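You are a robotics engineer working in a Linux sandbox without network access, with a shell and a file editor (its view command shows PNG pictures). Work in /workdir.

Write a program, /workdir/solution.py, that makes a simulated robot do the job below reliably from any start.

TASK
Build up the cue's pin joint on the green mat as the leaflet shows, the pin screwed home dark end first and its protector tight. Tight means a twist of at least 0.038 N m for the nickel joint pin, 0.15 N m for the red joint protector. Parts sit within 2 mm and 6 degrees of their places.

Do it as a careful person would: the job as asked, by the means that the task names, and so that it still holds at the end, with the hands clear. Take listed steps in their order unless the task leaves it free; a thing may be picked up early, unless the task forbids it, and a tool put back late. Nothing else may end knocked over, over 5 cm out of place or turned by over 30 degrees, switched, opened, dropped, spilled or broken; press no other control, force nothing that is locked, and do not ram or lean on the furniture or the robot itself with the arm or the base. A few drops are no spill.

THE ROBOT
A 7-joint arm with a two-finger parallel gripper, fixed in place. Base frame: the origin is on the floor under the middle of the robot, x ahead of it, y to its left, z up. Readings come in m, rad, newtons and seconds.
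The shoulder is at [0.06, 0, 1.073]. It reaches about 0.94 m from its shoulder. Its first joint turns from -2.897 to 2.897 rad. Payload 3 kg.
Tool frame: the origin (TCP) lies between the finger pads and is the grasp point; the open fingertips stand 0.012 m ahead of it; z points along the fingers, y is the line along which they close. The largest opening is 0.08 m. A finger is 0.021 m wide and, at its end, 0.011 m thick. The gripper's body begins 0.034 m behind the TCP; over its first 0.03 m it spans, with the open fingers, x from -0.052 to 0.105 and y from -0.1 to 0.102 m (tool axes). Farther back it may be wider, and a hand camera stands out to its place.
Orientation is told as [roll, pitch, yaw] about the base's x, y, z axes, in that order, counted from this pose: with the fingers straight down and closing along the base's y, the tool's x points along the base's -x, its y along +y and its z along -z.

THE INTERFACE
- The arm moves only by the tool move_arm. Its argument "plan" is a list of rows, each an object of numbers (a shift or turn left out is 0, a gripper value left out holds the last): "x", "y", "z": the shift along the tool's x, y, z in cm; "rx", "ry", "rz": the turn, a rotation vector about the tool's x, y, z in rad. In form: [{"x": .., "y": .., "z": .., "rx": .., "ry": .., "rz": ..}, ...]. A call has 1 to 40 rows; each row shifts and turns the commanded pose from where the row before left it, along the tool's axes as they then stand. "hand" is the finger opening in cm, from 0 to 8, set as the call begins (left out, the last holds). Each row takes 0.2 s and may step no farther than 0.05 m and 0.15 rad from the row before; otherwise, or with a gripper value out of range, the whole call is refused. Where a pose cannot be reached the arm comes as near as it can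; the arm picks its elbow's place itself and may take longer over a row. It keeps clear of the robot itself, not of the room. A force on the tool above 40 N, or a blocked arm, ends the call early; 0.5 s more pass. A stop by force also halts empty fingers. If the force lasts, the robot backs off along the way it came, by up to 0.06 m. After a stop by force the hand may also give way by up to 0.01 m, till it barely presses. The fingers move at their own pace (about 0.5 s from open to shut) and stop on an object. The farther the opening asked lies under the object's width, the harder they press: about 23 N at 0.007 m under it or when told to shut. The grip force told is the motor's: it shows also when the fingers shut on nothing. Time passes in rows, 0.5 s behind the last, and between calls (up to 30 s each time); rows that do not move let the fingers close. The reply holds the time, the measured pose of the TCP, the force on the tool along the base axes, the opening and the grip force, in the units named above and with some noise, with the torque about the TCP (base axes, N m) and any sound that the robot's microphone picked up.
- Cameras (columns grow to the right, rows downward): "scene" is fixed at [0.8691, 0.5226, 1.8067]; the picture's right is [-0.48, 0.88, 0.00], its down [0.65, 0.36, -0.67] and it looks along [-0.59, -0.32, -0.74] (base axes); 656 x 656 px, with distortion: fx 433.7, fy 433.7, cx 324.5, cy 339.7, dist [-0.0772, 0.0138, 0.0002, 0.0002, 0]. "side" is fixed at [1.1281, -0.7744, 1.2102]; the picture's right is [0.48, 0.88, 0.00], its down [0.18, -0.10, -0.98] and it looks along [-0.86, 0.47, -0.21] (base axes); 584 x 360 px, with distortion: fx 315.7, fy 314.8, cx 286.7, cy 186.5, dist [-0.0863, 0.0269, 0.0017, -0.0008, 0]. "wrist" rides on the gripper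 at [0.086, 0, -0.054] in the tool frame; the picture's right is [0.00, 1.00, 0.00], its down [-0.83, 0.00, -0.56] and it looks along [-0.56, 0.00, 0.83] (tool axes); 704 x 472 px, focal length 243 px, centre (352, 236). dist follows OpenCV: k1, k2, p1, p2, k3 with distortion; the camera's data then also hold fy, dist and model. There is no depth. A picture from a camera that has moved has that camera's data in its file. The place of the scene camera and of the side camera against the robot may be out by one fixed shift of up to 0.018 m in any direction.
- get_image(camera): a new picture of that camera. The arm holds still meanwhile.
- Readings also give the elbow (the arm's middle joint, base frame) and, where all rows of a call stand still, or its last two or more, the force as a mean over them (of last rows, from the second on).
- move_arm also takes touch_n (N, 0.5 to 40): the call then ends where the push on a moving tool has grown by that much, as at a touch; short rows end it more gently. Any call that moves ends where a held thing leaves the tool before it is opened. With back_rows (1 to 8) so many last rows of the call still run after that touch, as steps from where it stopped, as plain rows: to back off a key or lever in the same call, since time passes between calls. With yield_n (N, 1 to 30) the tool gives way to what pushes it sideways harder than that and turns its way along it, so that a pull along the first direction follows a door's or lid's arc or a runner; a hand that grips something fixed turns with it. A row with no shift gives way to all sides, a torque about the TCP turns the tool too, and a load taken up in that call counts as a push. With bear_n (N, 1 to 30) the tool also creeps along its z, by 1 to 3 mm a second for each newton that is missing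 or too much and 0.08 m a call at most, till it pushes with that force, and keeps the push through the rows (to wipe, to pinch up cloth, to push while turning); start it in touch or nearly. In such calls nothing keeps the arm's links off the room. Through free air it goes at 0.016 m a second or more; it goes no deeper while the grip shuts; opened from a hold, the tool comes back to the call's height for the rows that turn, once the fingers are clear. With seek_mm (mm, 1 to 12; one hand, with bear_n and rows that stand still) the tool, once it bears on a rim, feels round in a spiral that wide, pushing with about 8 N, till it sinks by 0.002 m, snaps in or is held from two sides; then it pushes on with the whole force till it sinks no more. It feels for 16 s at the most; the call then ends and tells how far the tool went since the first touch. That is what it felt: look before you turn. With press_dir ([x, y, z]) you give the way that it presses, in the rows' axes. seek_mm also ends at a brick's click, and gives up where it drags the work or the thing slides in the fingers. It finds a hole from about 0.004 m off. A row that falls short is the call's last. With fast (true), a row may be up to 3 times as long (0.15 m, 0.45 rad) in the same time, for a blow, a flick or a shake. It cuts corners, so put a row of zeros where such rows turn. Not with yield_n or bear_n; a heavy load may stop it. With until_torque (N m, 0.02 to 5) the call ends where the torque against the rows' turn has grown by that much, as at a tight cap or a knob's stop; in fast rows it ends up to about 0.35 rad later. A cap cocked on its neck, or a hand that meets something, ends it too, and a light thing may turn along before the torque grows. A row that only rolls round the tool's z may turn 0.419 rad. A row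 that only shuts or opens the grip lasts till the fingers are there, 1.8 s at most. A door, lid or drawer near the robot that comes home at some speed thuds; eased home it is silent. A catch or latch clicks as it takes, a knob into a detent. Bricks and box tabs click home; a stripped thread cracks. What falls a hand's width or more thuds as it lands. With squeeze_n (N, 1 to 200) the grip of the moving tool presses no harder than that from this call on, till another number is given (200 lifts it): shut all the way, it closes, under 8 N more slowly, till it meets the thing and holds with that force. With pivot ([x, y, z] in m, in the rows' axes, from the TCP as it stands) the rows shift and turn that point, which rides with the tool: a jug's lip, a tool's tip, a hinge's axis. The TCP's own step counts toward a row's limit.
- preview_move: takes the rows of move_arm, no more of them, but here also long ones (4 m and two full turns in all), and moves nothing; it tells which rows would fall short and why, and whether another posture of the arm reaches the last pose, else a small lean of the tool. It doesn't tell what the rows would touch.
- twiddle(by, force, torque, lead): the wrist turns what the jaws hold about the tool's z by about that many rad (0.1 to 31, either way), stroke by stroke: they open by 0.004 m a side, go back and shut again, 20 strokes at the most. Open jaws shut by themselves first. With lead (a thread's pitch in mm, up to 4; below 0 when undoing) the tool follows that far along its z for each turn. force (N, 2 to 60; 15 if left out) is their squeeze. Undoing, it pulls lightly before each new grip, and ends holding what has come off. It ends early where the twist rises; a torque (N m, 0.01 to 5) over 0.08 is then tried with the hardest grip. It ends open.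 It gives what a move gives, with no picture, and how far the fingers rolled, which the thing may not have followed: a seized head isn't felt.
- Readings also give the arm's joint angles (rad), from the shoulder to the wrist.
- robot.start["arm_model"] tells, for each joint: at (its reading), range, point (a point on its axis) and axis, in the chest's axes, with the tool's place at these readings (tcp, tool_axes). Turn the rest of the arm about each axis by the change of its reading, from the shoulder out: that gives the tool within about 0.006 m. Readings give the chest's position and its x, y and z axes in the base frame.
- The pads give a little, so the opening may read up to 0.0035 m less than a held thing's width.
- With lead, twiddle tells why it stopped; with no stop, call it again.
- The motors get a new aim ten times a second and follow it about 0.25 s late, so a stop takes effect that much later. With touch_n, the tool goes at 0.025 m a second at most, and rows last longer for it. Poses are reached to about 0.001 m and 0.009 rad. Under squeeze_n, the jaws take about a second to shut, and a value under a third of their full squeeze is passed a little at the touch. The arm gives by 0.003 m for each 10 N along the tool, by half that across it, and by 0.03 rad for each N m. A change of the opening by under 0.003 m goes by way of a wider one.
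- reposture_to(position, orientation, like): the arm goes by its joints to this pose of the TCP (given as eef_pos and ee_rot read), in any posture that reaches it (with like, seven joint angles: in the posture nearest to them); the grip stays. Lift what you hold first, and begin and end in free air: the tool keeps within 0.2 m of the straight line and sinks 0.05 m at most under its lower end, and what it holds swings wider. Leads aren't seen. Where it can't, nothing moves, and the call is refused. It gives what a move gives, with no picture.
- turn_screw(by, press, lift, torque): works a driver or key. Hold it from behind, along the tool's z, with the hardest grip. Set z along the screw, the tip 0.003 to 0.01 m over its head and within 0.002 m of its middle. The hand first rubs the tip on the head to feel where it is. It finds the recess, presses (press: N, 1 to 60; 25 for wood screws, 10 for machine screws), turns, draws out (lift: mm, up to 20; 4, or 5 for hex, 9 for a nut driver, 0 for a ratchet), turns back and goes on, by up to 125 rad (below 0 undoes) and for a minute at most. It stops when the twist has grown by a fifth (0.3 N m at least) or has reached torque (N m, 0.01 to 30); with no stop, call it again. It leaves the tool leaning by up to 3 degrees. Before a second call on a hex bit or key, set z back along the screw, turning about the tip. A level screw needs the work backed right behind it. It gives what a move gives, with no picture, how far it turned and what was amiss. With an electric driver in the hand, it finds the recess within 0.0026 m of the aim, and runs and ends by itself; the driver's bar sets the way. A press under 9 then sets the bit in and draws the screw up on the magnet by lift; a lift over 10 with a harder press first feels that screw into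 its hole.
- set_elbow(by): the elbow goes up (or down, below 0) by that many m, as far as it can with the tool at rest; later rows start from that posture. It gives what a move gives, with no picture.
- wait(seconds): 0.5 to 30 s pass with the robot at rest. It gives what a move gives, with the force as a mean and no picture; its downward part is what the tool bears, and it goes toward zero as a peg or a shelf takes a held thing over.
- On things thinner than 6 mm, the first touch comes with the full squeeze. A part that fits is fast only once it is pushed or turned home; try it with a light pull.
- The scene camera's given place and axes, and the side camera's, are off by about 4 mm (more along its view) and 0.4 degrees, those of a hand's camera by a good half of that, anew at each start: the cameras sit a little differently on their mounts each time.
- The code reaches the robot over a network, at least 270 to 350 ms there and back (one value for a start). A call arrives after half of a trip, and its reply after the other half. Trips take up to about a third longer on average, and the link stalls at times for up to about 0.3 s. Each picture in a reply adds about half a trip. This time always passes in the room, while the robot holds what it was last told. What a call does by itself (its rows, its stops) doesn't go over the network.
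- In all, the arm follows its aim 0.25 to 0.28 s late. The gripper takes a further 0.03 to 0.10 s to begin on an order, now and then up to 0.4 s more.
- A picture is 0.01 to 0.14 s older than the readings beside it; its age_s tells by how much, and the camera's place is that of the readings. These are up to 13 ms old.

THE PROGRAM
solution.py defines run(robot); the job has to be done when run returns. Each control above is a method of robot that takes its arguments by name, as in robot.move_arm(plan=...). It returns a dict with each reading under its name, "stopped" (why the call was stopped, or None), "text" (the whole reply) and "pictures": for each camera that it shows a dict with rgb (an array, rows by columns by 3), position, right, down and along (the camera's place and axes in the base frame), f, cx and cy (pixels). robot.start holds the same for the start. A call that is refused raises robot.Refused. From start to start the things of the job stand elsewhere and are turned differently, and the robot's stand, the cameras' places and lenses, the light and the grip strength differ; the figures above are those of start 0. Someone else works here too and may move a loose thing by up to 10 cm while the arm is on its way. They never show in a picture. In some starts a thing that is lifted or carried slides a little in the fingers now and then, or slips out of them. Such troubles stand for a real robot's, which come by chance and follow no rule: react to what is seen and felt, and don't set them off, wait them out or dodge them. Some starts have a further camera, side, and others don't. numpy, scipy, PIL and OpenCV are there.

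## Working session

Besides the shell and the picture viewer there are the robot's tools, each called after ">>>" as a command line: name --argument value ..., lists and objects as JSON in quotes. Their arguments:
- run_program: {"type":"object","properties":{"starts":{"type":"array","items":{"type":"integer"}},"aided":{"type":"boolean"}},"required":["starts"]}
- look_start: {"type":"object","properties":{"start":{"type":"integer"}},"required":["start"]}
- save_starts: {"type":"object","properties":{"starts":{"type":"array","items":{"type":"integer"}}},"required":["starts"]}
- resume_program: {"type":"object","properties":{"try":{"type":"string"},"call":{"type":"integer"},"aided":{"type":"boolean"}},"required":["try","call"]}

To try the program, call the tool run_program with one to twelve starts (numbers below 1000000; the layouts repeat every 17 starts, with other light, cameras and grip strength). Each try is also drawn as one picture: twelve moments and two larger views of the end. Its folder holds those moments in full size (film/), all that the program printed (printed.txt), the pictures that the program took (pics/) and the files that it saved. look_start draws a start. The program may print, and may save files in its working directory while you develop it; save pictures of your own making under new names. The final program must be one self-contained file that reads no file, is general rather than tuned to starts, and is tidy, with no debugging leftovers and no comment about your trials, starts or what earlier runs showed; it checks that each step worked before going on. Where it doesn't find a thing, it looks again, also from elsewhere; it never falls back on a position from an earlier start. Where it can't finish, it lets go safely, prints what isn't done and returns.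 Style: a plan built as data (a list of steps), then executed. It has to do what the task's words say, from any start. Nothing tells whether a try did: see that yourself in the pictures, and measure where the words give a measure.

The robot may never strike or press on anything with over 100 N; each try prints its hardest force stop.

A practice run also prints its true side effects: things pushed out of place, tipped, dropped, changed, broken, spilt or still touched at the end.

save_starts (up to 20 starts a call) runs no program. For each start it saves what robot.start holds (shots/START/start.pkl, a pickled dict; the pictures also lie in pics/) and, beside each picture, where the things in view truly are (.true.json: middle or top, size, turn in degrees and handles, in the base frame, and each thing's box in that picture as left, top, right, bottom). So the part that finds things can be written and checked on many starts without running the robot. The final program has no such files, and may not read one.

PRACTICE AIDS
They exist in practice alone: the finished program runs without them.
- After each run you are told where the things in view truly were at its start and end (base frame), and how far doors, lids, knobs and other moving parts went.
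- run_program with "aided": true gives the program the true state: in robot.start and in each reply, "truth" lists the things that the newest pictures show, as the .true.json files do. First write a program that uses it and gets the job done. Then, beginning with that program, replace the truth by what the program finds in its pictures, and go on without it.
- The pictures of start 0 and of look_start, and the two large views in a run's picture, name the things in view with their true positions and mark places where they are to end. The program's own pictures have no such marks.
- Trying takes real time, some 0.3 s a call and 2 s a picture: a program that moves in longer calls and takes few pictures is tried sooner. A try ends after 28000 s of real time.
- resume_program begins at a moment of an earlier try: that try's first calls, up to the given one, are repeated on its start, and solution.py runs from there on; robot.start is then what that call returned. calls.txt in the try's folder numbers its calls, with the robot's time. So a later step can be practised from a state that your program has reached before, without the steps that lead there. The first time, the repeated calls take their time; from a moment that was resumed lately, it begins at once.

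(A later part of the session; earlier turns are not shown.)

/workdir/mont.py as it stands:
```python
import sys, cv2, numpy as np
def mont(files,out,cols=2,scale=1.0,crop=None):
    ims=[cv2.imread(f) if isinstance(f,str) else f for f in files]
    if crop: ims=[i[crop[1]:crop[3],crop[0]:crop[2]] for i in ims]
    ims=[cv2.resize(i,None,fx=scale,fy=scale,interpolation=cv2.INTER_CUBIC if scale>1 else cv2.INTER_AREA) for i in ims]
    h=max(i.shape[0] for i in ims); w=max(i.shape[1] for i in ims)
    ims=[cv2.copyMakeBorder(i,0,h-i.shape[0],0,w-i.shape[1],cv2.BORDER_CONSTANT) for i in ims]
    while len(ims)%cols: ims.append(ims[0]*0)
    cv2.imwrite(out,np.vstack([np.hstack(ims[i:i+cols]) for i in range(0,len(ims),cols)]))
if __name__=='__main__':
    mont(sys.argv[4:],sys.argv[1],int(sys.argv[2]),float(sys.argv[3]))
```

View /workdir/v/m.png

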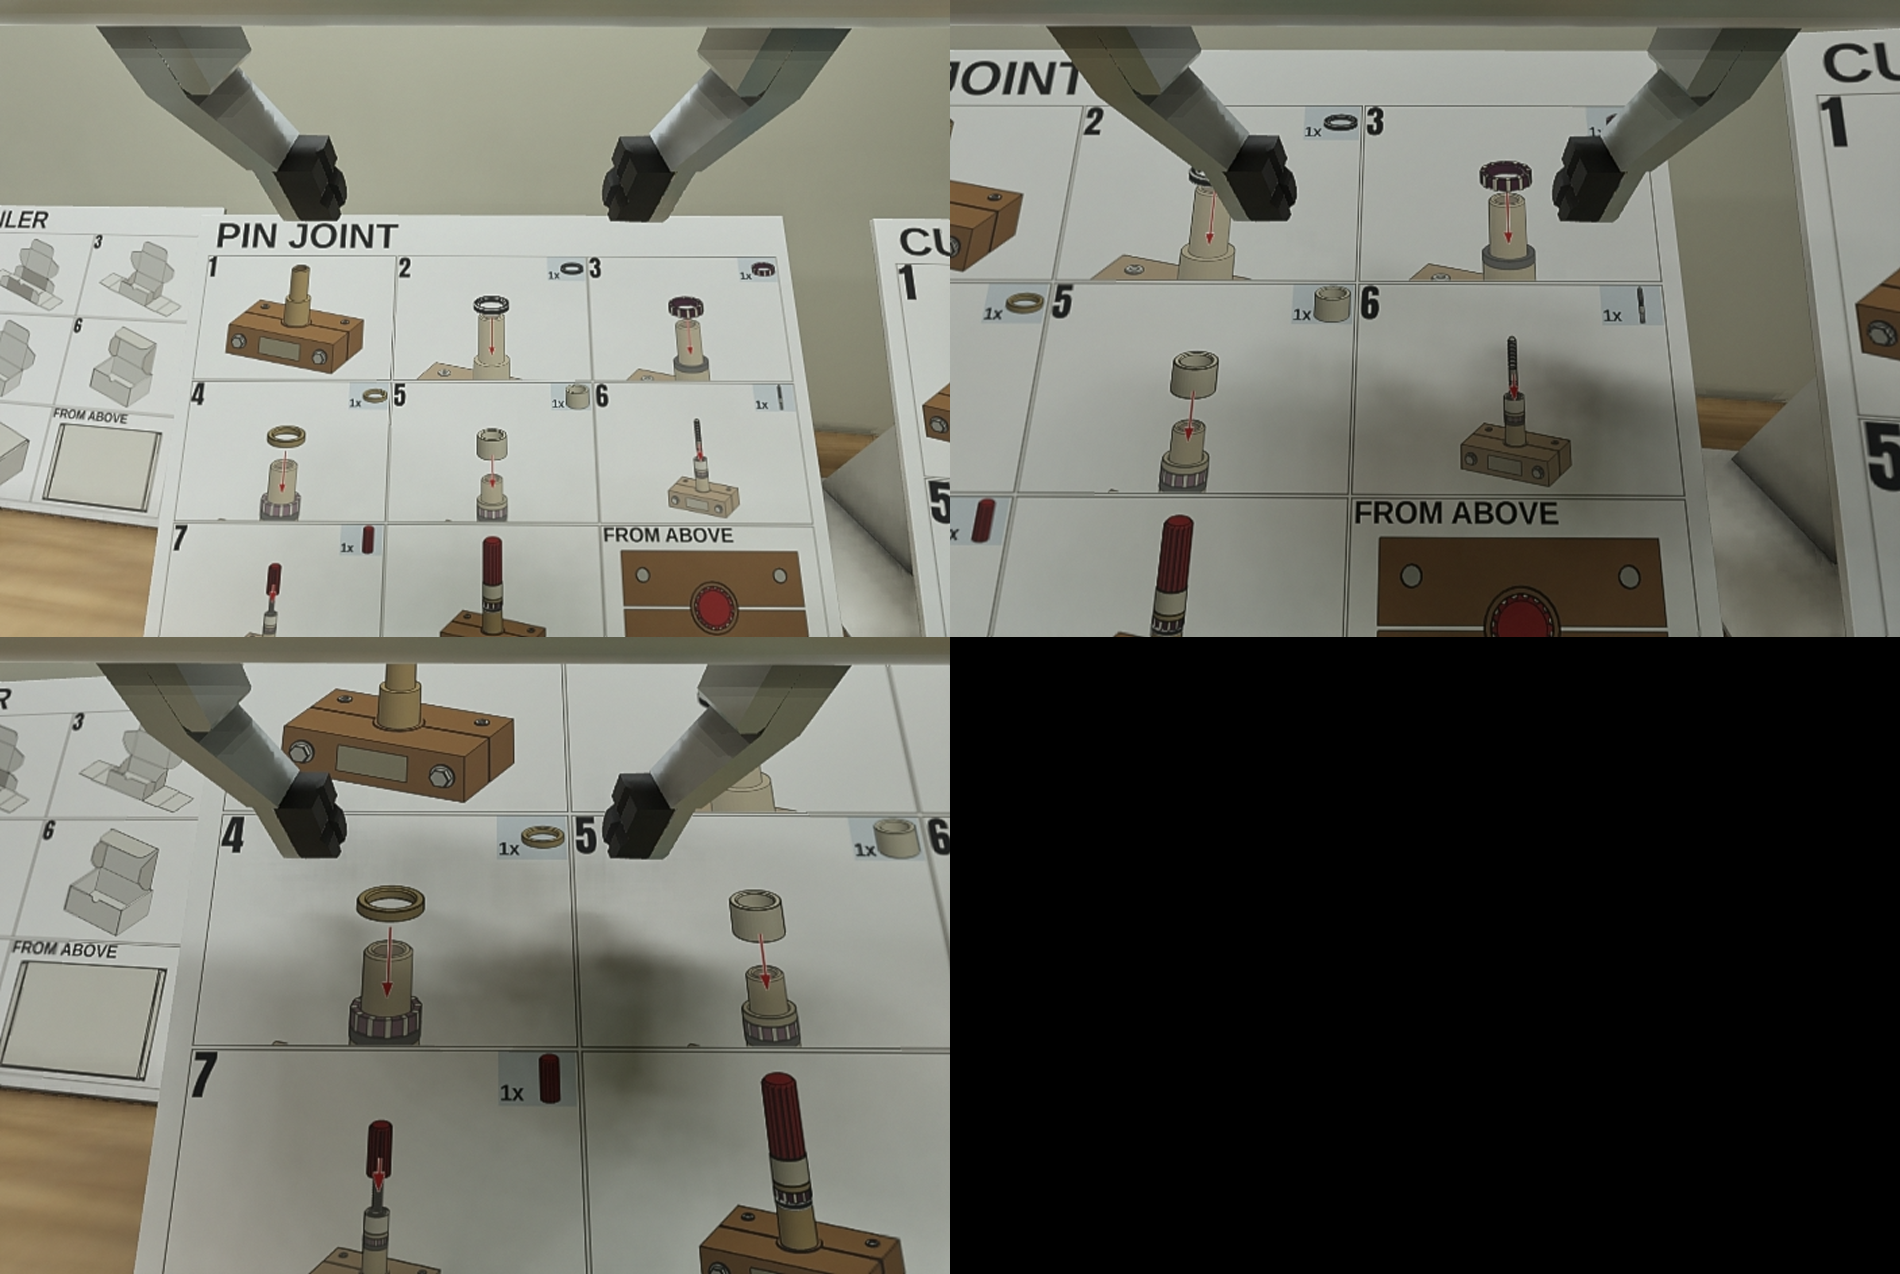

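View /workdir/v/m2.png

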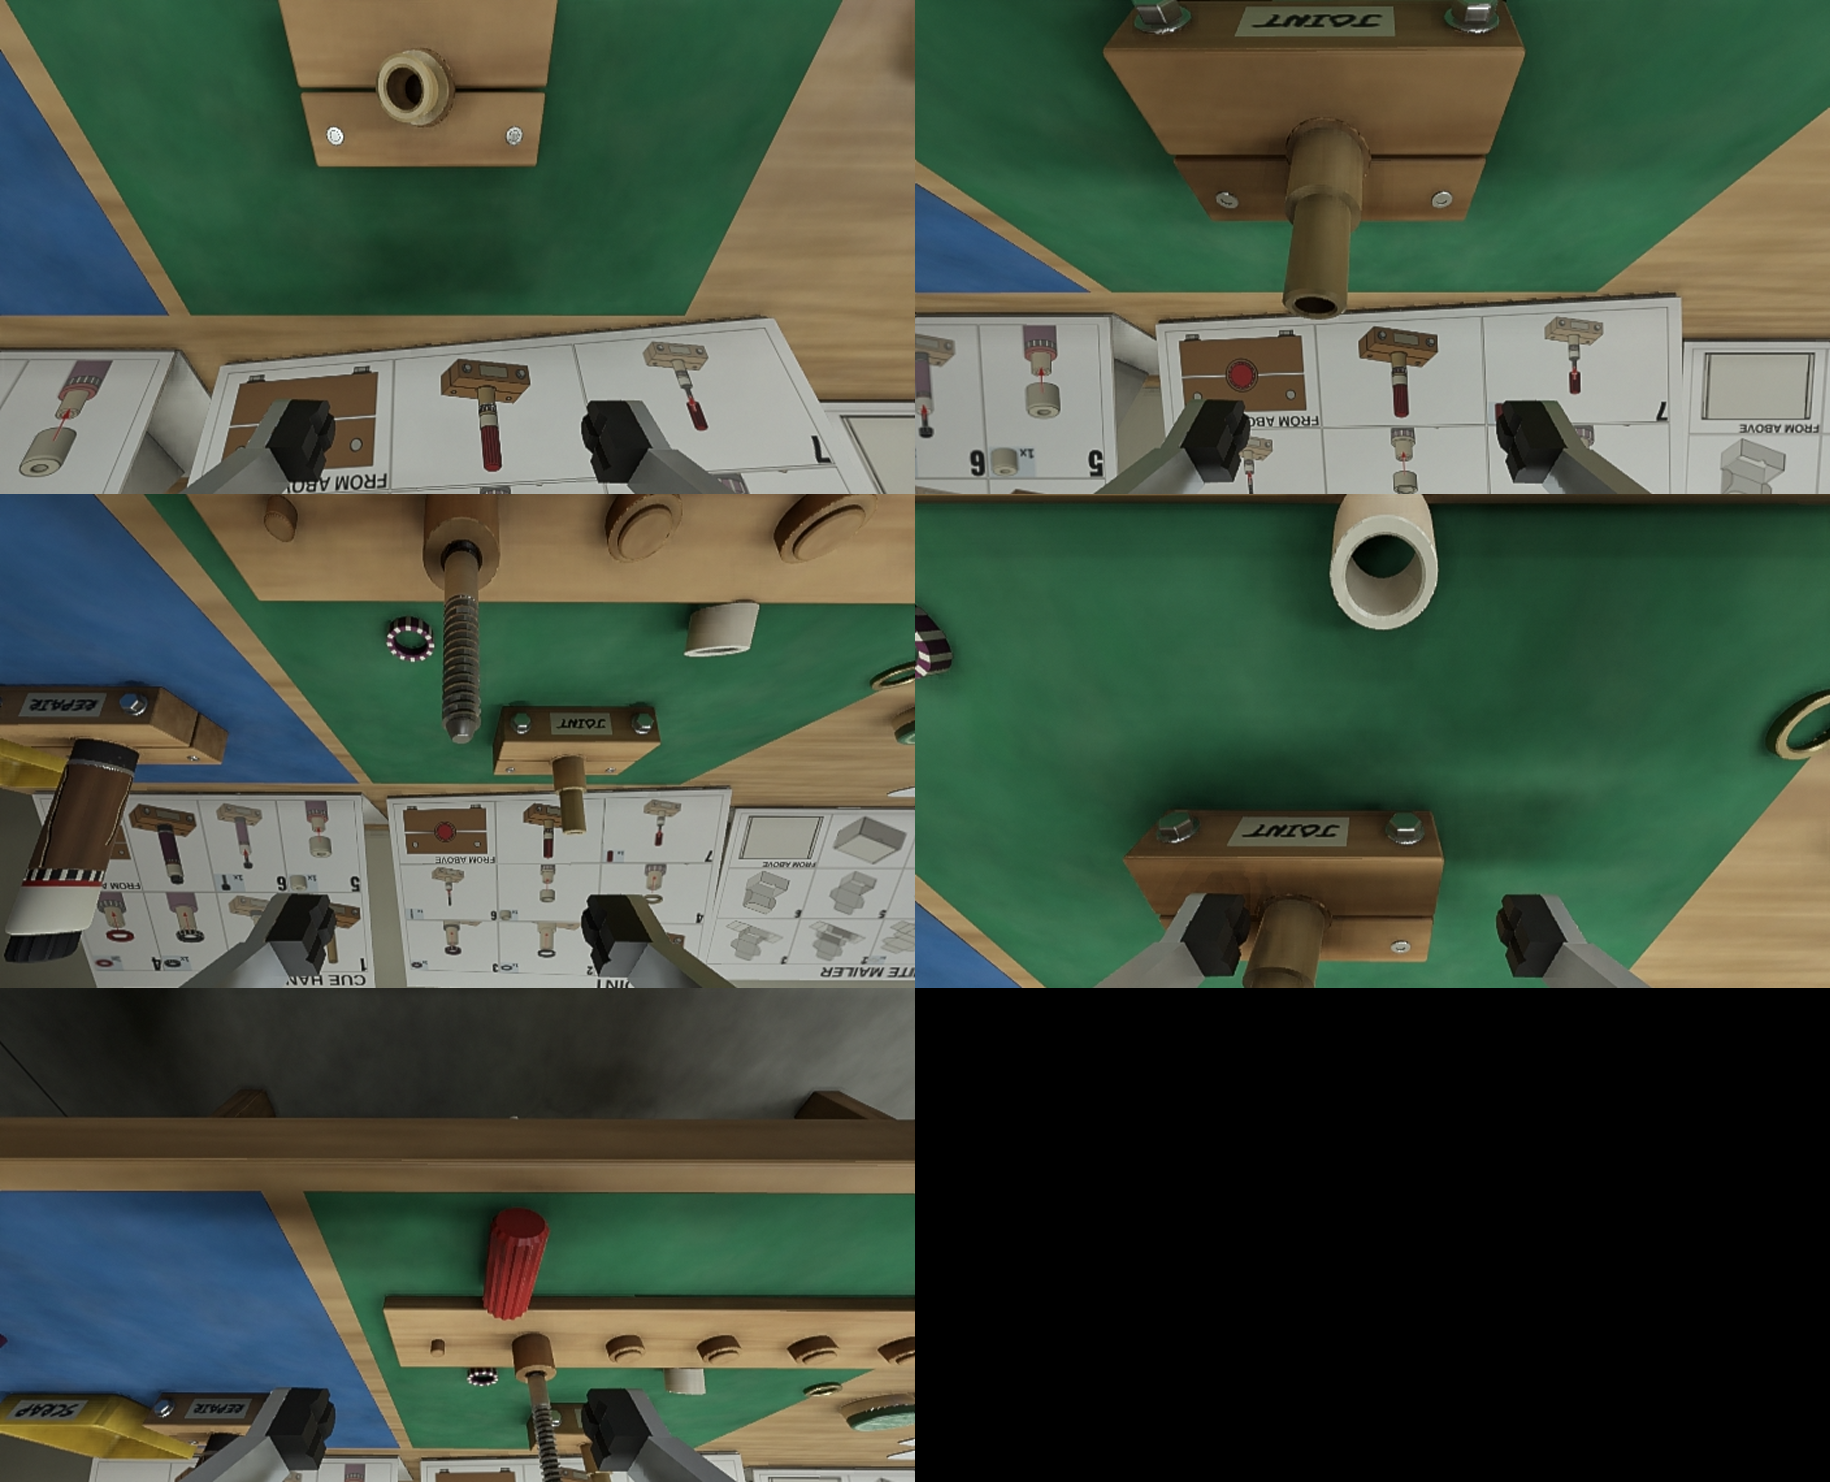

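```bash
cd /workdir; cat > geo.py <<'E'
import numpy as np, cv2, json, pickle
def project(pic,P):
    P=np.asarray(P,float)-np.asarray(pic['position'])
    z=P@np.asarray(pic['along']); z=np.where(z>1e-4,z,np.nan)
    x=P@np.asarray(pic['right'])/z; y=P@np.asarray(pic['down'])/z
    if pic.get('dist') is not None:
        k1,k2,p1,p2,k3=pic['dist']; r2=x*x+y*y; g=1+r2*(k1+r2*(k2+r2*k3))
        x,y=x*g+2*p1*x*y+p2*(r2+2*x*x), y*g+p1*(r2+2*y*y)+2*p2*x*y
    return np.stack([pic['f']*x+pic['cx'],pic.get('fy',pic['f'])*y+pic['cy']],-1)
def ortho(pic,x0,x1,y0,y1,z,res):
    X,Y=np.meshgrid(np.arange(x0,x1,res),np.arange(y1,y0,-res))
    uv=np.nan_to_num(project(pic,np.stack([X,Y,X*0+z],-1)),nan=-9).astype(np.float32)
    return cv2.remap(pic['rgb'],uv[...,0],uv[...,1],cv2.INTER_CUBIC)
def load(png):
    d=json.load(open(png[:-4]+'.json')); d['rgb']=cv2.imread(png)[...,::-1].copy(); return d
E
cat > /tmp/a.py <<'E'
import sys; sys.path.insert(0,'/workdir')
from geo import *; from mont import mont
ims=[]
for s in range(17):
    d=pickle.load(open(f'shots/{s}/start.pkl','rb'))
    print(s,d['chest position'],d['joint angles'])
    ims.append(ortho(d['pictures']['scene'],-0.2,1.0,-0.2,1.0,0.74,0.004)[...,::-1])
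mont(ims,'v/m.png',6)
E
python3 /tmp/a.py; ls runs/003_start0/film
```

```text
0 [-0.0009, -0.0007, 1.0721] [0.482, -0.459, 0.009, 2.47, 0.003, 1.131, 0.487]
1 [0.0004, -0.0002, 1.0726] [0.12, -0.627, 0.012, 2.594, 0.009, 1.175, 0.129]
2 [0.0001, -0.0007, 1.0737] [1.171, -0.321, -0.279, 2.402, -0.101, 1.052, 0.955]
3 [0.0001, -0.0003, 1.073] [0.836, -0.304, 0.738, 2.238, 0.223, 1.141, 1.457]
4 [-0.0, 0.0008, 1.073] [0.89, -0.012, 0.007, 2.244, 0.0, 0.909, 0.897]
5 [-0.0003, -0.0008, 1.0732] [1.525, 0.009, 0.033, 2.011, 0.0, 1.122, 1.559]
6 [0.0003, -0.0005, 1.0722] [-0.328, -0.52, -0.169, 2.709, -0.103, 0.948, -0.415]
7 [-0.0001, 0.0007, 1.0733] [1.058, -0.344, 0.014, 2.477, 0.005, 1.011, 1.068]
8 [-0.0008, -0.0011, 1.0722] [0.714, -0.332, 0.002, 2.414, 0.0, 1.058, 0.716]
9 [0.0003, 0.0004, 1.0728] [0.562, -0.368, 0.035, 2.374, 0.014, 1.134, 0.59]
10 [-0.0011, 0.0007, 1.0719] [0.859, -0.049, 0.01, 2.213, 0.0, 0.977, 0.869]
11 [0.0006, 0.0003, 1.0736] [0.997, -0.407, 0.724, 2.41, 0.305, 1.063, 1.527]
12 [0.0002, 0.0001, 1.073] [0.848, -0.408, 0.789, 2.391, 0.328, 1.07, 1.433]
13 [-0.0002, 0.0001, 1.0731] [1.025, -0.223, 0.538, 2.272, 0.131, 1.066, 1.487]
14 [0.0006, -0.0002, 1.074] [1.241, -0.525, 0.248, 2.447, 0.131, 1.21, 1.408]
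15 [-0.0006, 0.0002, 1.0739] [1.026, -0.48, -0.15, 2.423, -0.073, 1.196, 0.92]
16 [0.0008, 0.0001, 1.0734] [-0.009, -0.353, -0.321, 2.485, -0.131, 0.997, -0.241]
00_0s.png
01_6s.png
02_6s.png
03_13s.png
04_13s.png
05_19s.png
06_19s.png
07_27s.png
08_27s.png
09_32s.png
10_32s.png
11_32s.png
```

View /workdir/v/m.png

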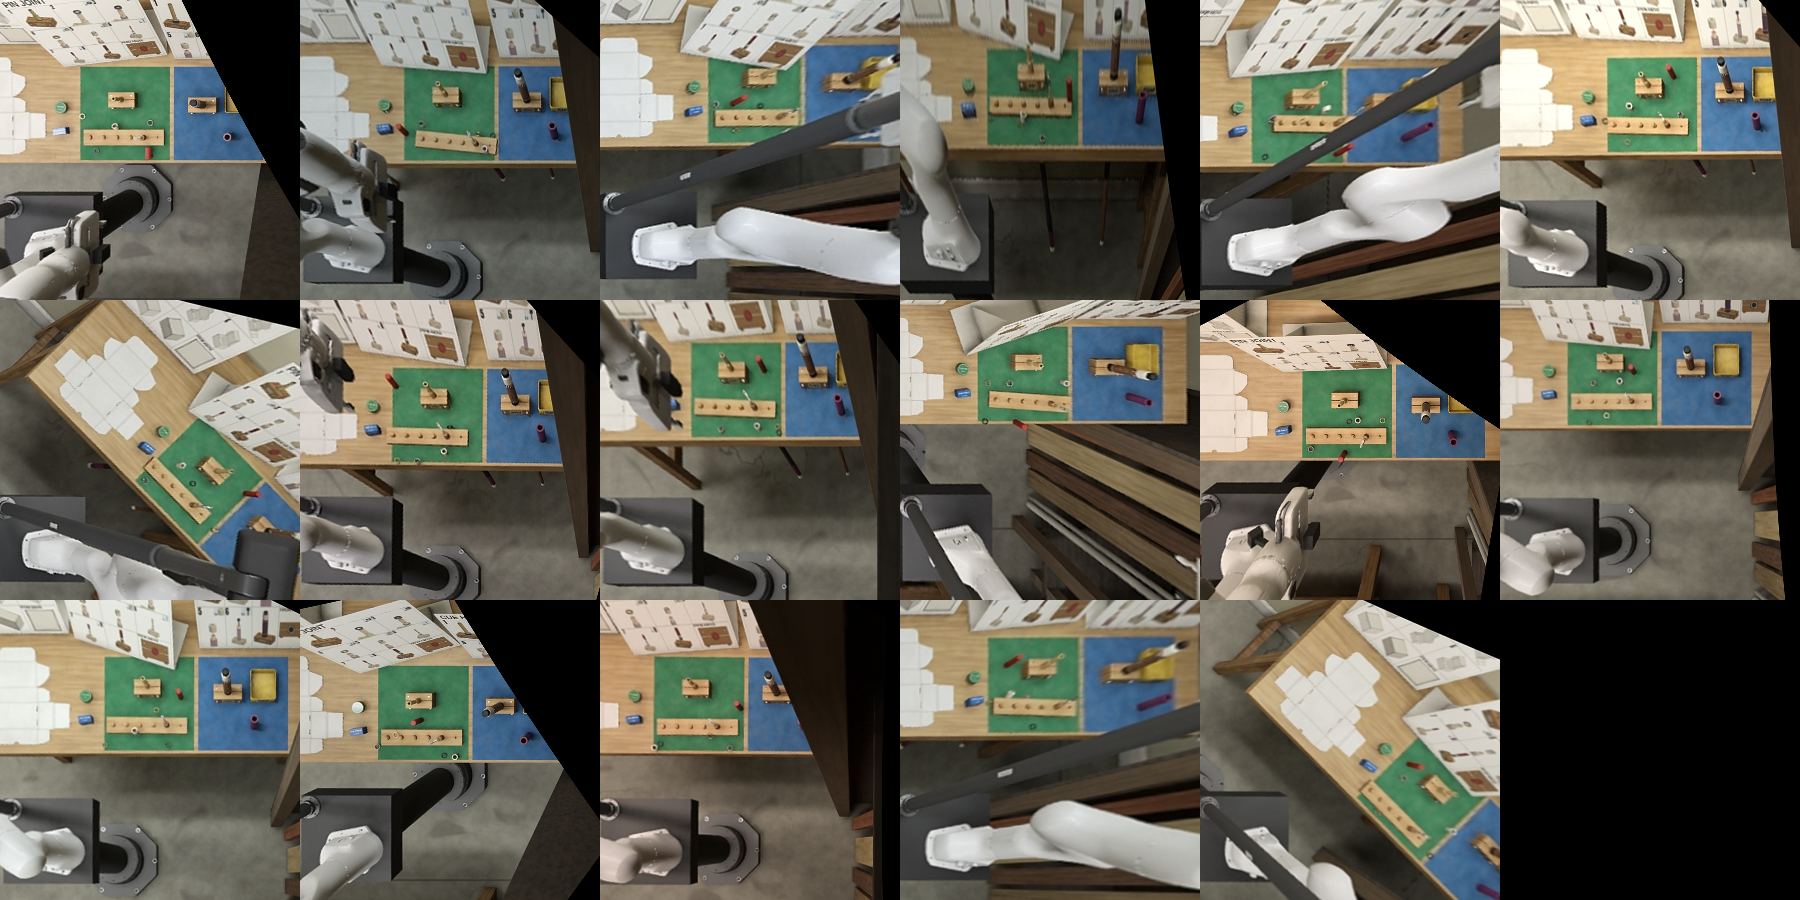

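View /workdir/runs/003_start0/film.png

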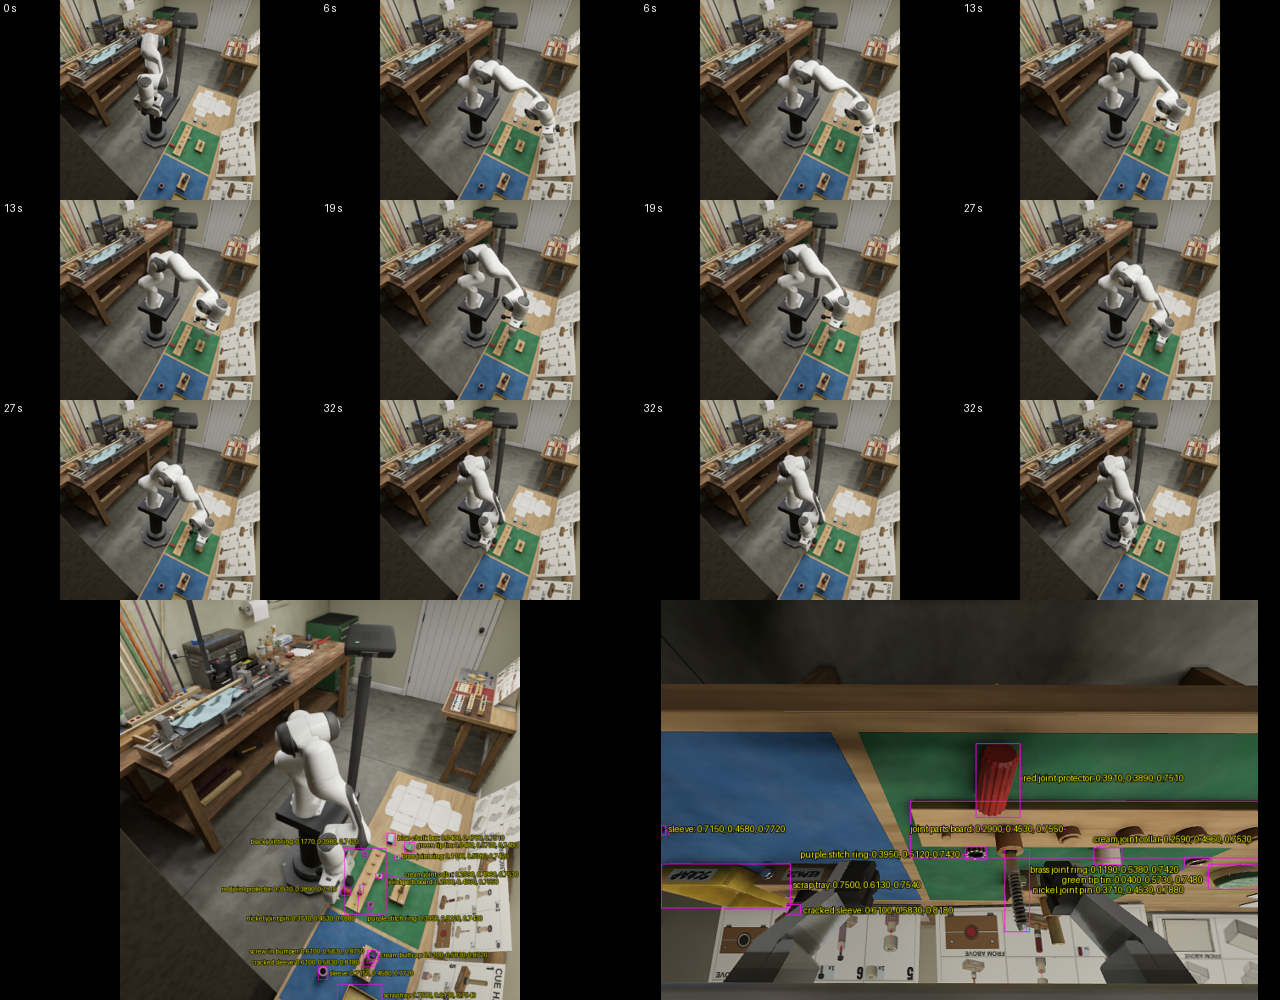

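```bash
cd /workdir
cat > /tmp/a.py <<'E'
import sys; sys.path.insert(0,'/workdir')
from geo import *; from mont import mont
def crop(f,x0,y0,x1,y1,s):
    im=cv2.imread(f)[y0:y1,x0:x1]; im=cv2.resize(im,None,fx=s,fy=s,interpolation=cv2.INTER_CUBIC)
    for x in range((x0//10+1)*10,x1,10):
        X=int((x-x0+.5)*s); cv2.line(im,(X,0),(X,8),(0,255,255),1); 
        if x%20==0: cv2.putText(im,str(x),(X-12,20),0,0.4,(0,255,255))
    for y in range((y0//10+1)*10,y1,10):
        Y=int((y-y0+.5)*s); cv2.line(im,(0,Y),(8,Y),(0,255,255),1); cv2.putText(im,str(y),(10,Y+4),0,0.4,(0,255,255))
    return im
d='runs/003_start0/pics/'
mont([crop(d+'012_wrist.png',270,20,370,120,6),crop(d+'014_wrist.png',260,80,360,255,4),cv2.convertScaleAbs(crop(d+'004_wrist.png',180,290,280,390,6),alpha=2)],'v/m.png',3)
E
python3 /tmp/a.py
```

```text
(no output)
```

View /workdir/v/m.png

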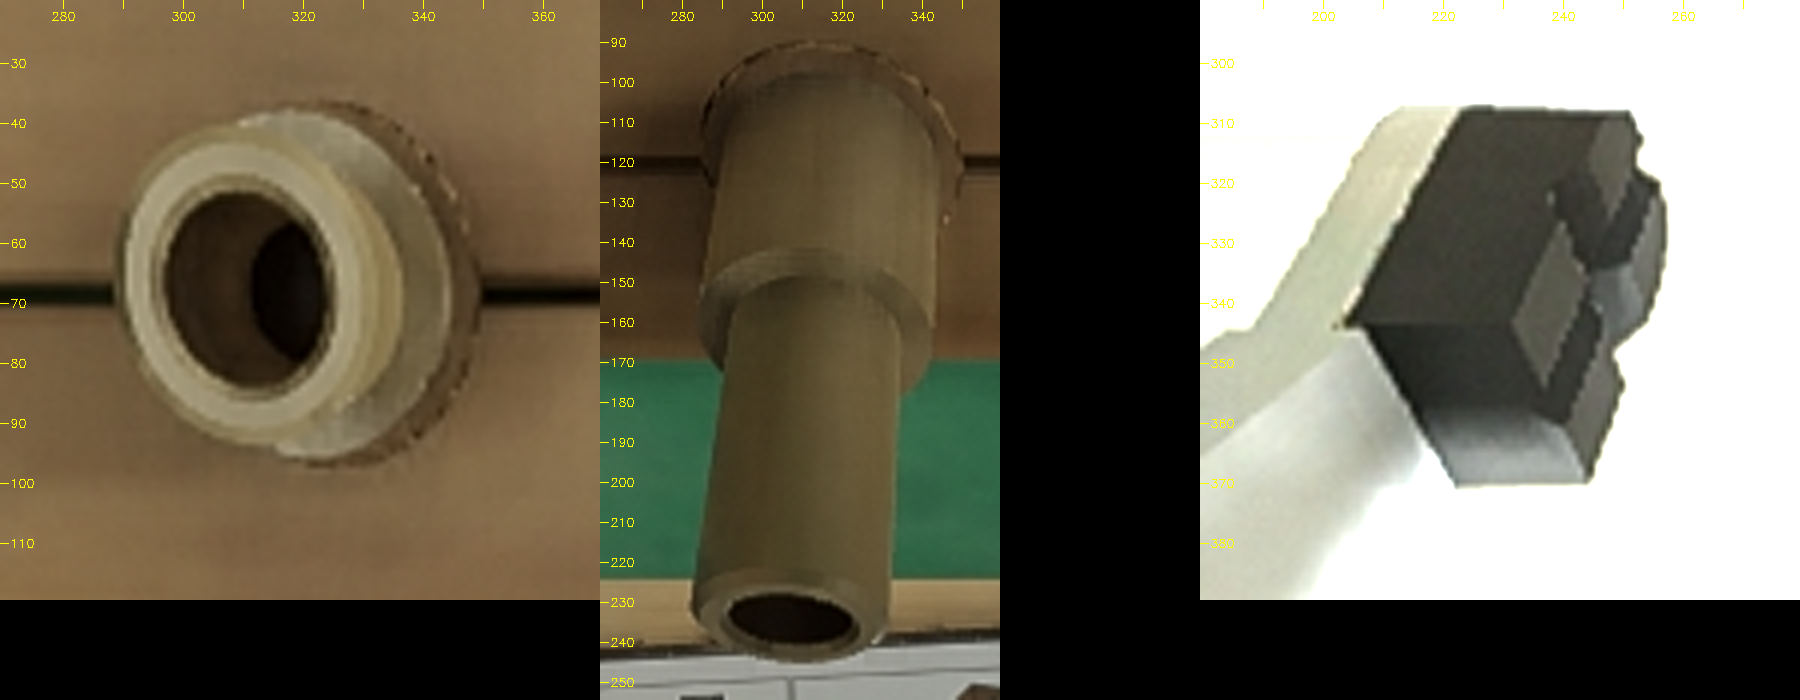

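```bash
cd /workdir; cat >> geo.py <<'E'
def ray(pic,uv):
    uv=np.asarray(uv,float)
    d=np.asarray(pic['along'])+((uv[...,0:1]-pic['cx'])*np.asarray(pic['right'])+(uv[...,1:2]-pic['cy'])*np.asarray(pic['down']))/pic['f']
    return d
def on_z(pic,uv,z):
    d=ray(pic,uv); c=np.asarray(pic['position']); return c+d*((z-c[2])/d[...,2:3])
def tri(obs):
    A=np.zeros((3,3)); b=np.zeros(3)
    for pic,uv in obs:
        d=ray(pic,uv); d/=np.linalg.norm(d); M=np.eye(3)-np.outer(d,d); A+=M; b+=M@np.asarray(pic['position'])
    return np.linalg.solve(A,b)
def crop(f,x0,y0,x1,y1,s):
    im=(cv2.imread(f) if isinstance(f,str) else f)[y0:y1,x0:x1]; im=cv2.resize(im,None,fx=s,fy=s,interpolation=cv2.INTER_CUBIC)
    for x in range((x0//10+1)*10,x1,10):
        X=int((x-x0+.5)*s); cv2.line(im,(X,0),(X,8),(0,255,255),1); 
        if x%20==0: cv2.putText(im,str(x),(X-12,20),0,0.4,(0,255,255))
    for y in range((y0//10+1)*10,y1,10):
        Y=int((y-y0+.5)*s); cv2.line(im,(0,Y),(8,Y),(0,255,255),1); cv2.putText(im,str(y),(10,Y+4),0,0.4,(0,255,255))
    return im
E
cat > /tmp/a.py <<'E'
import sys; sys.path.insert(0,'/workdir')
from geo import *
np.set_printoptions(precision=4,suppress=True)
d='runs/003_start0/pics/'
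a=load(d+'012_wrist.png'); b=load(d+'014_wrist.png')
T=tri([(a,(309.5,68)),(b,(307.5,234))]); print('top',T, project(a,T),project(b,T))
for z in np.arange(0.77,0.83,0.005): print(round(z,3),project(b,[T[0],T[1],z]), 'mm/px',((np.array([T[0],T[1],z])-b['position'])@b['along'])/b['f']*1000)
print(tri([(a,(232,72)),(b,(193,119))]))
for uv in [(232,72),(419,72),(244,127),(413,127)]: print(on_z(a,uv,0.77))
for uv in [(145,38),(469,38),(228,168),(423,168)]: print(on_z(b,uv,0.77))
E
python3 /tmp/a.py
```

```text
top [0.2922 0.6012 0.822 ] [308.4992  67.8465] [308.6415 233.9269]
0.77 [318.2377 124.8723] mm/px 0.42300837748711345
0.775 [317.5124 133.1146] mm/px 0.4136341494097153
0.78 [316.7535 141.739 ] mm/px 0.4042599213323172
0.785 [315.9585 150.773 ] mm/px 0.3948856932549191
0.79 [315.1249 160.2463] mm/px 0.38551146517752094
0.795 [314.2498 170.1918] mm/px 0.37613723710012287
0.8 [313.3299 180.6456] mm/px 0.3667630090227248
0.805 [312.3618 191.6479] mm/px 0.35738878094532667
0.81 [311.3415 203.2429] mm/px 0.3480145528679285
0.815 [310.2647 215.4799] mm/px 0.33864032479053036
0.82 [309.1266 228.4136] mm/px 0.3292660967131323
0.825 [307.9218 242.1054] mm/px 0.31989186863573416
[0.3455 0.6021 0.7649]
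[0.342  0.6026 0.77  ]
[0.2393 0.6029 0.77  ]
[0.3425 0.6306 0.77  ]
[0.2387 0.6309 0.77  ]
[0.3416 0.5698 0.77  ]
[0.2415 0.5704 0.77  ]
[0.3421 0.6267 0.77  ]
[0.2412 0.6275 0.77  ]
```

```bash
cd /workdir
cat > lib0.py <<'E'
import numpy as np, cv2, pickle
from scipy.spatial.transform import Rotation as Rot
R0=np.diag([-1.,1.,-1.])
def rot_of(rpy): return Rot.from_euler('xyz',rpy).as_matrix()@R0
def down(yaw): return rot_of([0,0,yaw])
def short(r):
    t=r['text'].split('\n')
    return ' | '.join(x for x in t if not x.startswith(('joint','elbow','chest','stops so')))
class Arm:
    def __init__(s,robot):
        s.r=robot; s.last=robot.start; s.sync()
    def sync(s): s.p=np.array(s.last['eef_pos']); s.R=rot_of(s.last['ee_rot'])
    def rows(s,p,R,step=0.045,ang=0.14):
        rv=Rot.from_matrix(s.R.T@R).as_rotvec(); d=np.array(p)-s.p
        n=max(1,int(np.ceil(max(np.linalg.norm(d)/step,np.linalg.norm(rv)/ang))))
        out=[]; Rk=s.R
        for k in range(n):
            l=Rk.T@d/n*100
            out.append(dict(x=l[0],y=l[1],z=l[2],rx=rv[0]/n,ry=rv[1]/n,rz=rv[2]/n))
            Rk=Rk@Rot.from_rotvec(rv/n).as_matrix()
        return [{k:float(v) for k,v in r.items()} for r in out]
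    def call(s,name,**kw):
        s.last=getattr(s.r,name)(**kw); print(name,{k:v for k,v in kw.items() if k!='plan'},'->',short(s.last)); return s.last
    def go(s,p,R=None,step=0.045,still=0,**kw):
        R=s.R if R is None else R
        print('go',np.round(p,4),end=' ')
        s.call('move_arm',plan=s.rows(p,R,step)+[{}]*still,**kw)
        s.p=np.array(p,float); s.R=R
        if s.last['stopped']: s.sync()
        return s.last
    def hand(s,w,n=1,**kw): return s.call('move_arm',plan=[{}]*n,hand=w,**kw)
    def fine(s,p,R,n=2):
        for k in range(n):
            m=np.array(s.last['eef_pos']); Rm=rot_of(s.last['ee_rot'])
            s.go(s.p+np.array(p)-m, R@Rm.T@s.R, still=2)
    def pic(s):
        r=s.r.get_image(camera='wrist'); s.truth={t['name']:t for t in r.get('truth',[])}
        for t in r.get('truth',[]):
            if 'joint ' in t['name'] and 'leaflet' not in t['name'] or 'purple' in t['name']: print('     T',t['name'],t['centre'],t['yaw'],t['tilt'])
        return r
CAM=np.array([0.086,0,-0.054])
def tilt(yaw,t):
    return down(yaw)@Rot.from_rotvec([0,-t,0]).as_matrix()
def cam_at(a,c,R):
    a.go(np.array(c)-R@CAM,R,still=2); return a.pic()
E
cat lib0.py > solution.py; cat >> solution.py <<'E'
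def run(robot):
    a=Arm(robot)
    Y=np.pi/2; D=down(Y)
    a.go([0.177,0.398,0.95],D,hand=3.6)
    for i in range(4): a.call('wait',seconds=0.5)
    a.go([0.177,0.398,0.78],D)
    for i in range(4): a.call('wait',seconds=0.5)
    for i in range(5): a.go(a.p+[0.0003,0,0],D,still=1)
    for i in range(5): a.go(a.p-[0.0003,0,0],D,still=1)
    a.fine([0.177,0.398,0.762],D)
    a.pic()
    a.go(a.p-[0,0,0.016],step=0.002,touch_n=2)
    a.call('wait',seconds=0.5)
    a.go(a.p+[0,0,0.0005],still=2)
    a.hand(0,squeeze_n=15)
    a.call('wait',seconds=0.5)
    a.pic()
    a.go(a.p+[0,0,0.1])
    a.pic()
    a.go([0.2905,0.600,0.86],D)
    a.fine([0.2905,0.600,0.836],D)
    a.pic()
E

```

```text
(no output)
```

>>> run_program --starts '[0]' --aided true

```text
start 0: the program ran to its end; ended at 49 s after 35 calls; force stops 0; side effects: joint black is still touched; picture: runs/004_start0/film.png
truly, at the start (base frame, m): black joint ring middle [0.177, 0.398, 0.742], turned -114.0 degrees; purple stitch ring middle [0.395, 0.512, 0.743], turned 178.0 degrees; brass joint ring middle [0.119, 0.538, 0.742], turned 170.0 degrees; cream joint collar middle [0.259, 0.496, 0.753], turned 34.0 degrees; nickel joint pin middle [0.371, 0.453, 0.788], turned 0.0 degrees; red joint protector middle [0.391, 0.389, 0.751], turned -180.0 degrees
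truly, at the end (base frame, m): black joint ring middle [0.29, 0.599, 0.828], turned -104.0 degrees; purple stitch ring middle [0.395, 0.512, 0.743], turned 178.0 degrees; brass joint ring middle [0.119, 0.538, 0.742], turned 170.0 degrees; cream joint collar middle [0.259, 0.496, 0.753], turned 34.0 degrees; nickel joint pin middle [0.371, 0.453, 0.788], turned 0.0 degrees; red joint protector middle [0.391, 0.389, 0.751], turned -180.0 degrees; joint parts board middle [0.29, 0.453, 0.755], turned 0.0 degrees; pin joint leaflet middle [0.247, 0.857, 0.873], turned 7.0 degrees; green tip tin middle [0.04, 0.573, 0.748], turned -6.0 degrees; blue chalk box middle [0.04, 0.478, 0.751], turned 8.0 degrees; cracked sleeve middle [0.61, 0.583, 0.818], turned 0.0 degrees; cream butt cap middle [0.61, 0.583, 0.872], turned 0.0 degrees; screw-in bumper middle [0.61, 0.583, 0.875], turned 0.0 degrees; white mailer right inner wall middle [-0.062, 0.5, 0.741], turned to 0.0 degrees (shut 90.0, open 0.0); white mailer right back ear middle [-0.138, 0.583, 0.741], turned to 0.0 degrees (shut 90.0, open 0.0); white mailer right outer wall middle [-0.128, 0.5, 0.741], turned to -0.0 degrees (shut 90.0, open 0.0)
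truly, parts that move: white mailer right inner wall turns from 90 (shut) to 0 (open) degrees: 0 at the start, 0 to 0 on the way, 0 at the end; white mailer right wall top turns from 90 (shut) to 0 (open) degrees: 0 at the start, 0 to 0 on the way, 0 at the end; white mailer right front ear turns from 90 (shut) to 0 (open) degrees: -0 at the start, -0 to -0 on the way, -0 at the end; white mailer right outer wall turns from 90 (shut) to 0 (open) degrees: -0 at the start, -0 to -0 on the way, -0 at the end; white mailer right back ear turns from 90 (shut) to 0 (open) degrees: 0 at the start, 0 to 0 on the way, 0 at the end; white mailer right lid wing turns from 90 (shut) to 0 (open) degrees: 0 at the start, 0 to 0 on the way, 0 at the end; white mailer front wall turns from 90 (shut) to 0 (open) degrees: 0 at the start, 0 to 0 on the way, 0 at the end
03, 1.571] | ft_force: [-0.6, 0.0, -0.1] | mean force: [-0.01, -0.02, 0.1] | torque: [-0.01, 0.02, -0.01] | grip_width: 0.0219 | grasp_force: 13.9
wait {'seconds': 0.5} -> time_s: 40.7 | eef_pos: [0.1774, 0.3974, 0.7529] | ee_rot: [0.006, 0.003, 1.571] | ft_force: [-0.2, -0.5, 0.5] | mean force: [0.15, -0.01, -0.01] | torque: [0.01, 0.03, -0.01] | grip_width: 0.0219 | grasp_force: 13.8
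     T black joint ring [0.177, 0.398, 0.742] -114.0 1
     T purple stitch ring [0.395, 0.512, 0.743] 178.0 0
     T brass joint ring [0.119, 0.538, 0.742] 170.0 0
     T cream joint collar [0.259, 0.496, 0.753] 34.0 31
     T nickel joint pin [0.371, 0.453, 0.788] 0.0 0
     T red joint protector [0.391, 0.389, 0.751] -180.0 90
     T joint parts board [0.29, 0.453, 0.755] 0.0 0
go [0.1773 0.3973 0.8532] move_arm {} -> time_s: 42.7 | eef_pos: [0.1768, 0.3979, 0.8538] | ee_rot: [0.006, 0.003, 1.571] | ft_force: [-0.8, -0.4, -1.1] | torque: [-0.02, 0.01, 0.0] | grip_width: 0.0219 | grasp_force: 14.2
     T black joint ring [0.177, 0.398, 0.844] -114.0 1
     T purple stitch ring [0.395, 0.512, 0.743] 178.0 0
     T brass joint ring [0.119, 0.538, 0.742] 170.0 0
     T cream joint collar [0.259, 0.496, 0.753] 34.0 31
     T nickel joint pin [0.371, 0.453, 0.788] 0.0 0
     T red joint protector [0.391, 0.389, 0.751] -180.0 90
     T joint parts board [0.29, 0.453, 0.755] 0.0 0
go [0.2905 0.6    0.86  ] move_arm {} -> time_s: 45.4 | eef_pos: [0.2905, 0.6005, 0.8616] | ee_rot: [0.001, 0.003, 1.572] | ft_force: [0.3, 0.5, 0.6] | torque: [-0.03, -0.05, -0.01] | grip_width: 0.0219 | grasp_force: 13.4
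go [0.2905 0.5995 0.8344] move_arm {} -> time_s: 46.9 | eef_pos: [0.2902, 0.5999, 0.8326] | ee_rot: [-0.002, -0.005, 1.569] | ft_force: [0.1, 0.1, 1.1] | mean force: [0.02, 0.41, 0.12] | torque: [0.01, -0.02, -0.03] | grip_width: 0.0214 | grasp_force: 13.6
go [0.2908 0.5996 0.8378] move_arm {} -> time_s: 48.4 | eef_pos: [0.2904, 0.5992, 0.8373] | ee_rot: [-0.002, -0.005, 1.569] | ft_force: [-0.2, -0.5, -0.5] | mean force: [0.22, -0.37, 0.1] | torque: [0.0, -0.01, 0.0] | grip_width: 0.0214 | grasp_force: 12.7
     T black joint ring [0.29, 0.599, 0.828] -104.0 7
     T purple stitch ring [0.395, 0.512, 0.743] 178.0 0
     T brass joint ring [0.119, 0.538, 0.742] 170.0 0
     T cream joint collar [0.259, 0.496, 0.753] 34.0 31
     T nickel joint pin [0.371, 0.453, 0.788] 0.0 0
     T red joint protector [0.391, 0.389, 0.751] -180.0 90
     T joint parts board [0.29, 0.453, 0.755] 0.0 0
```

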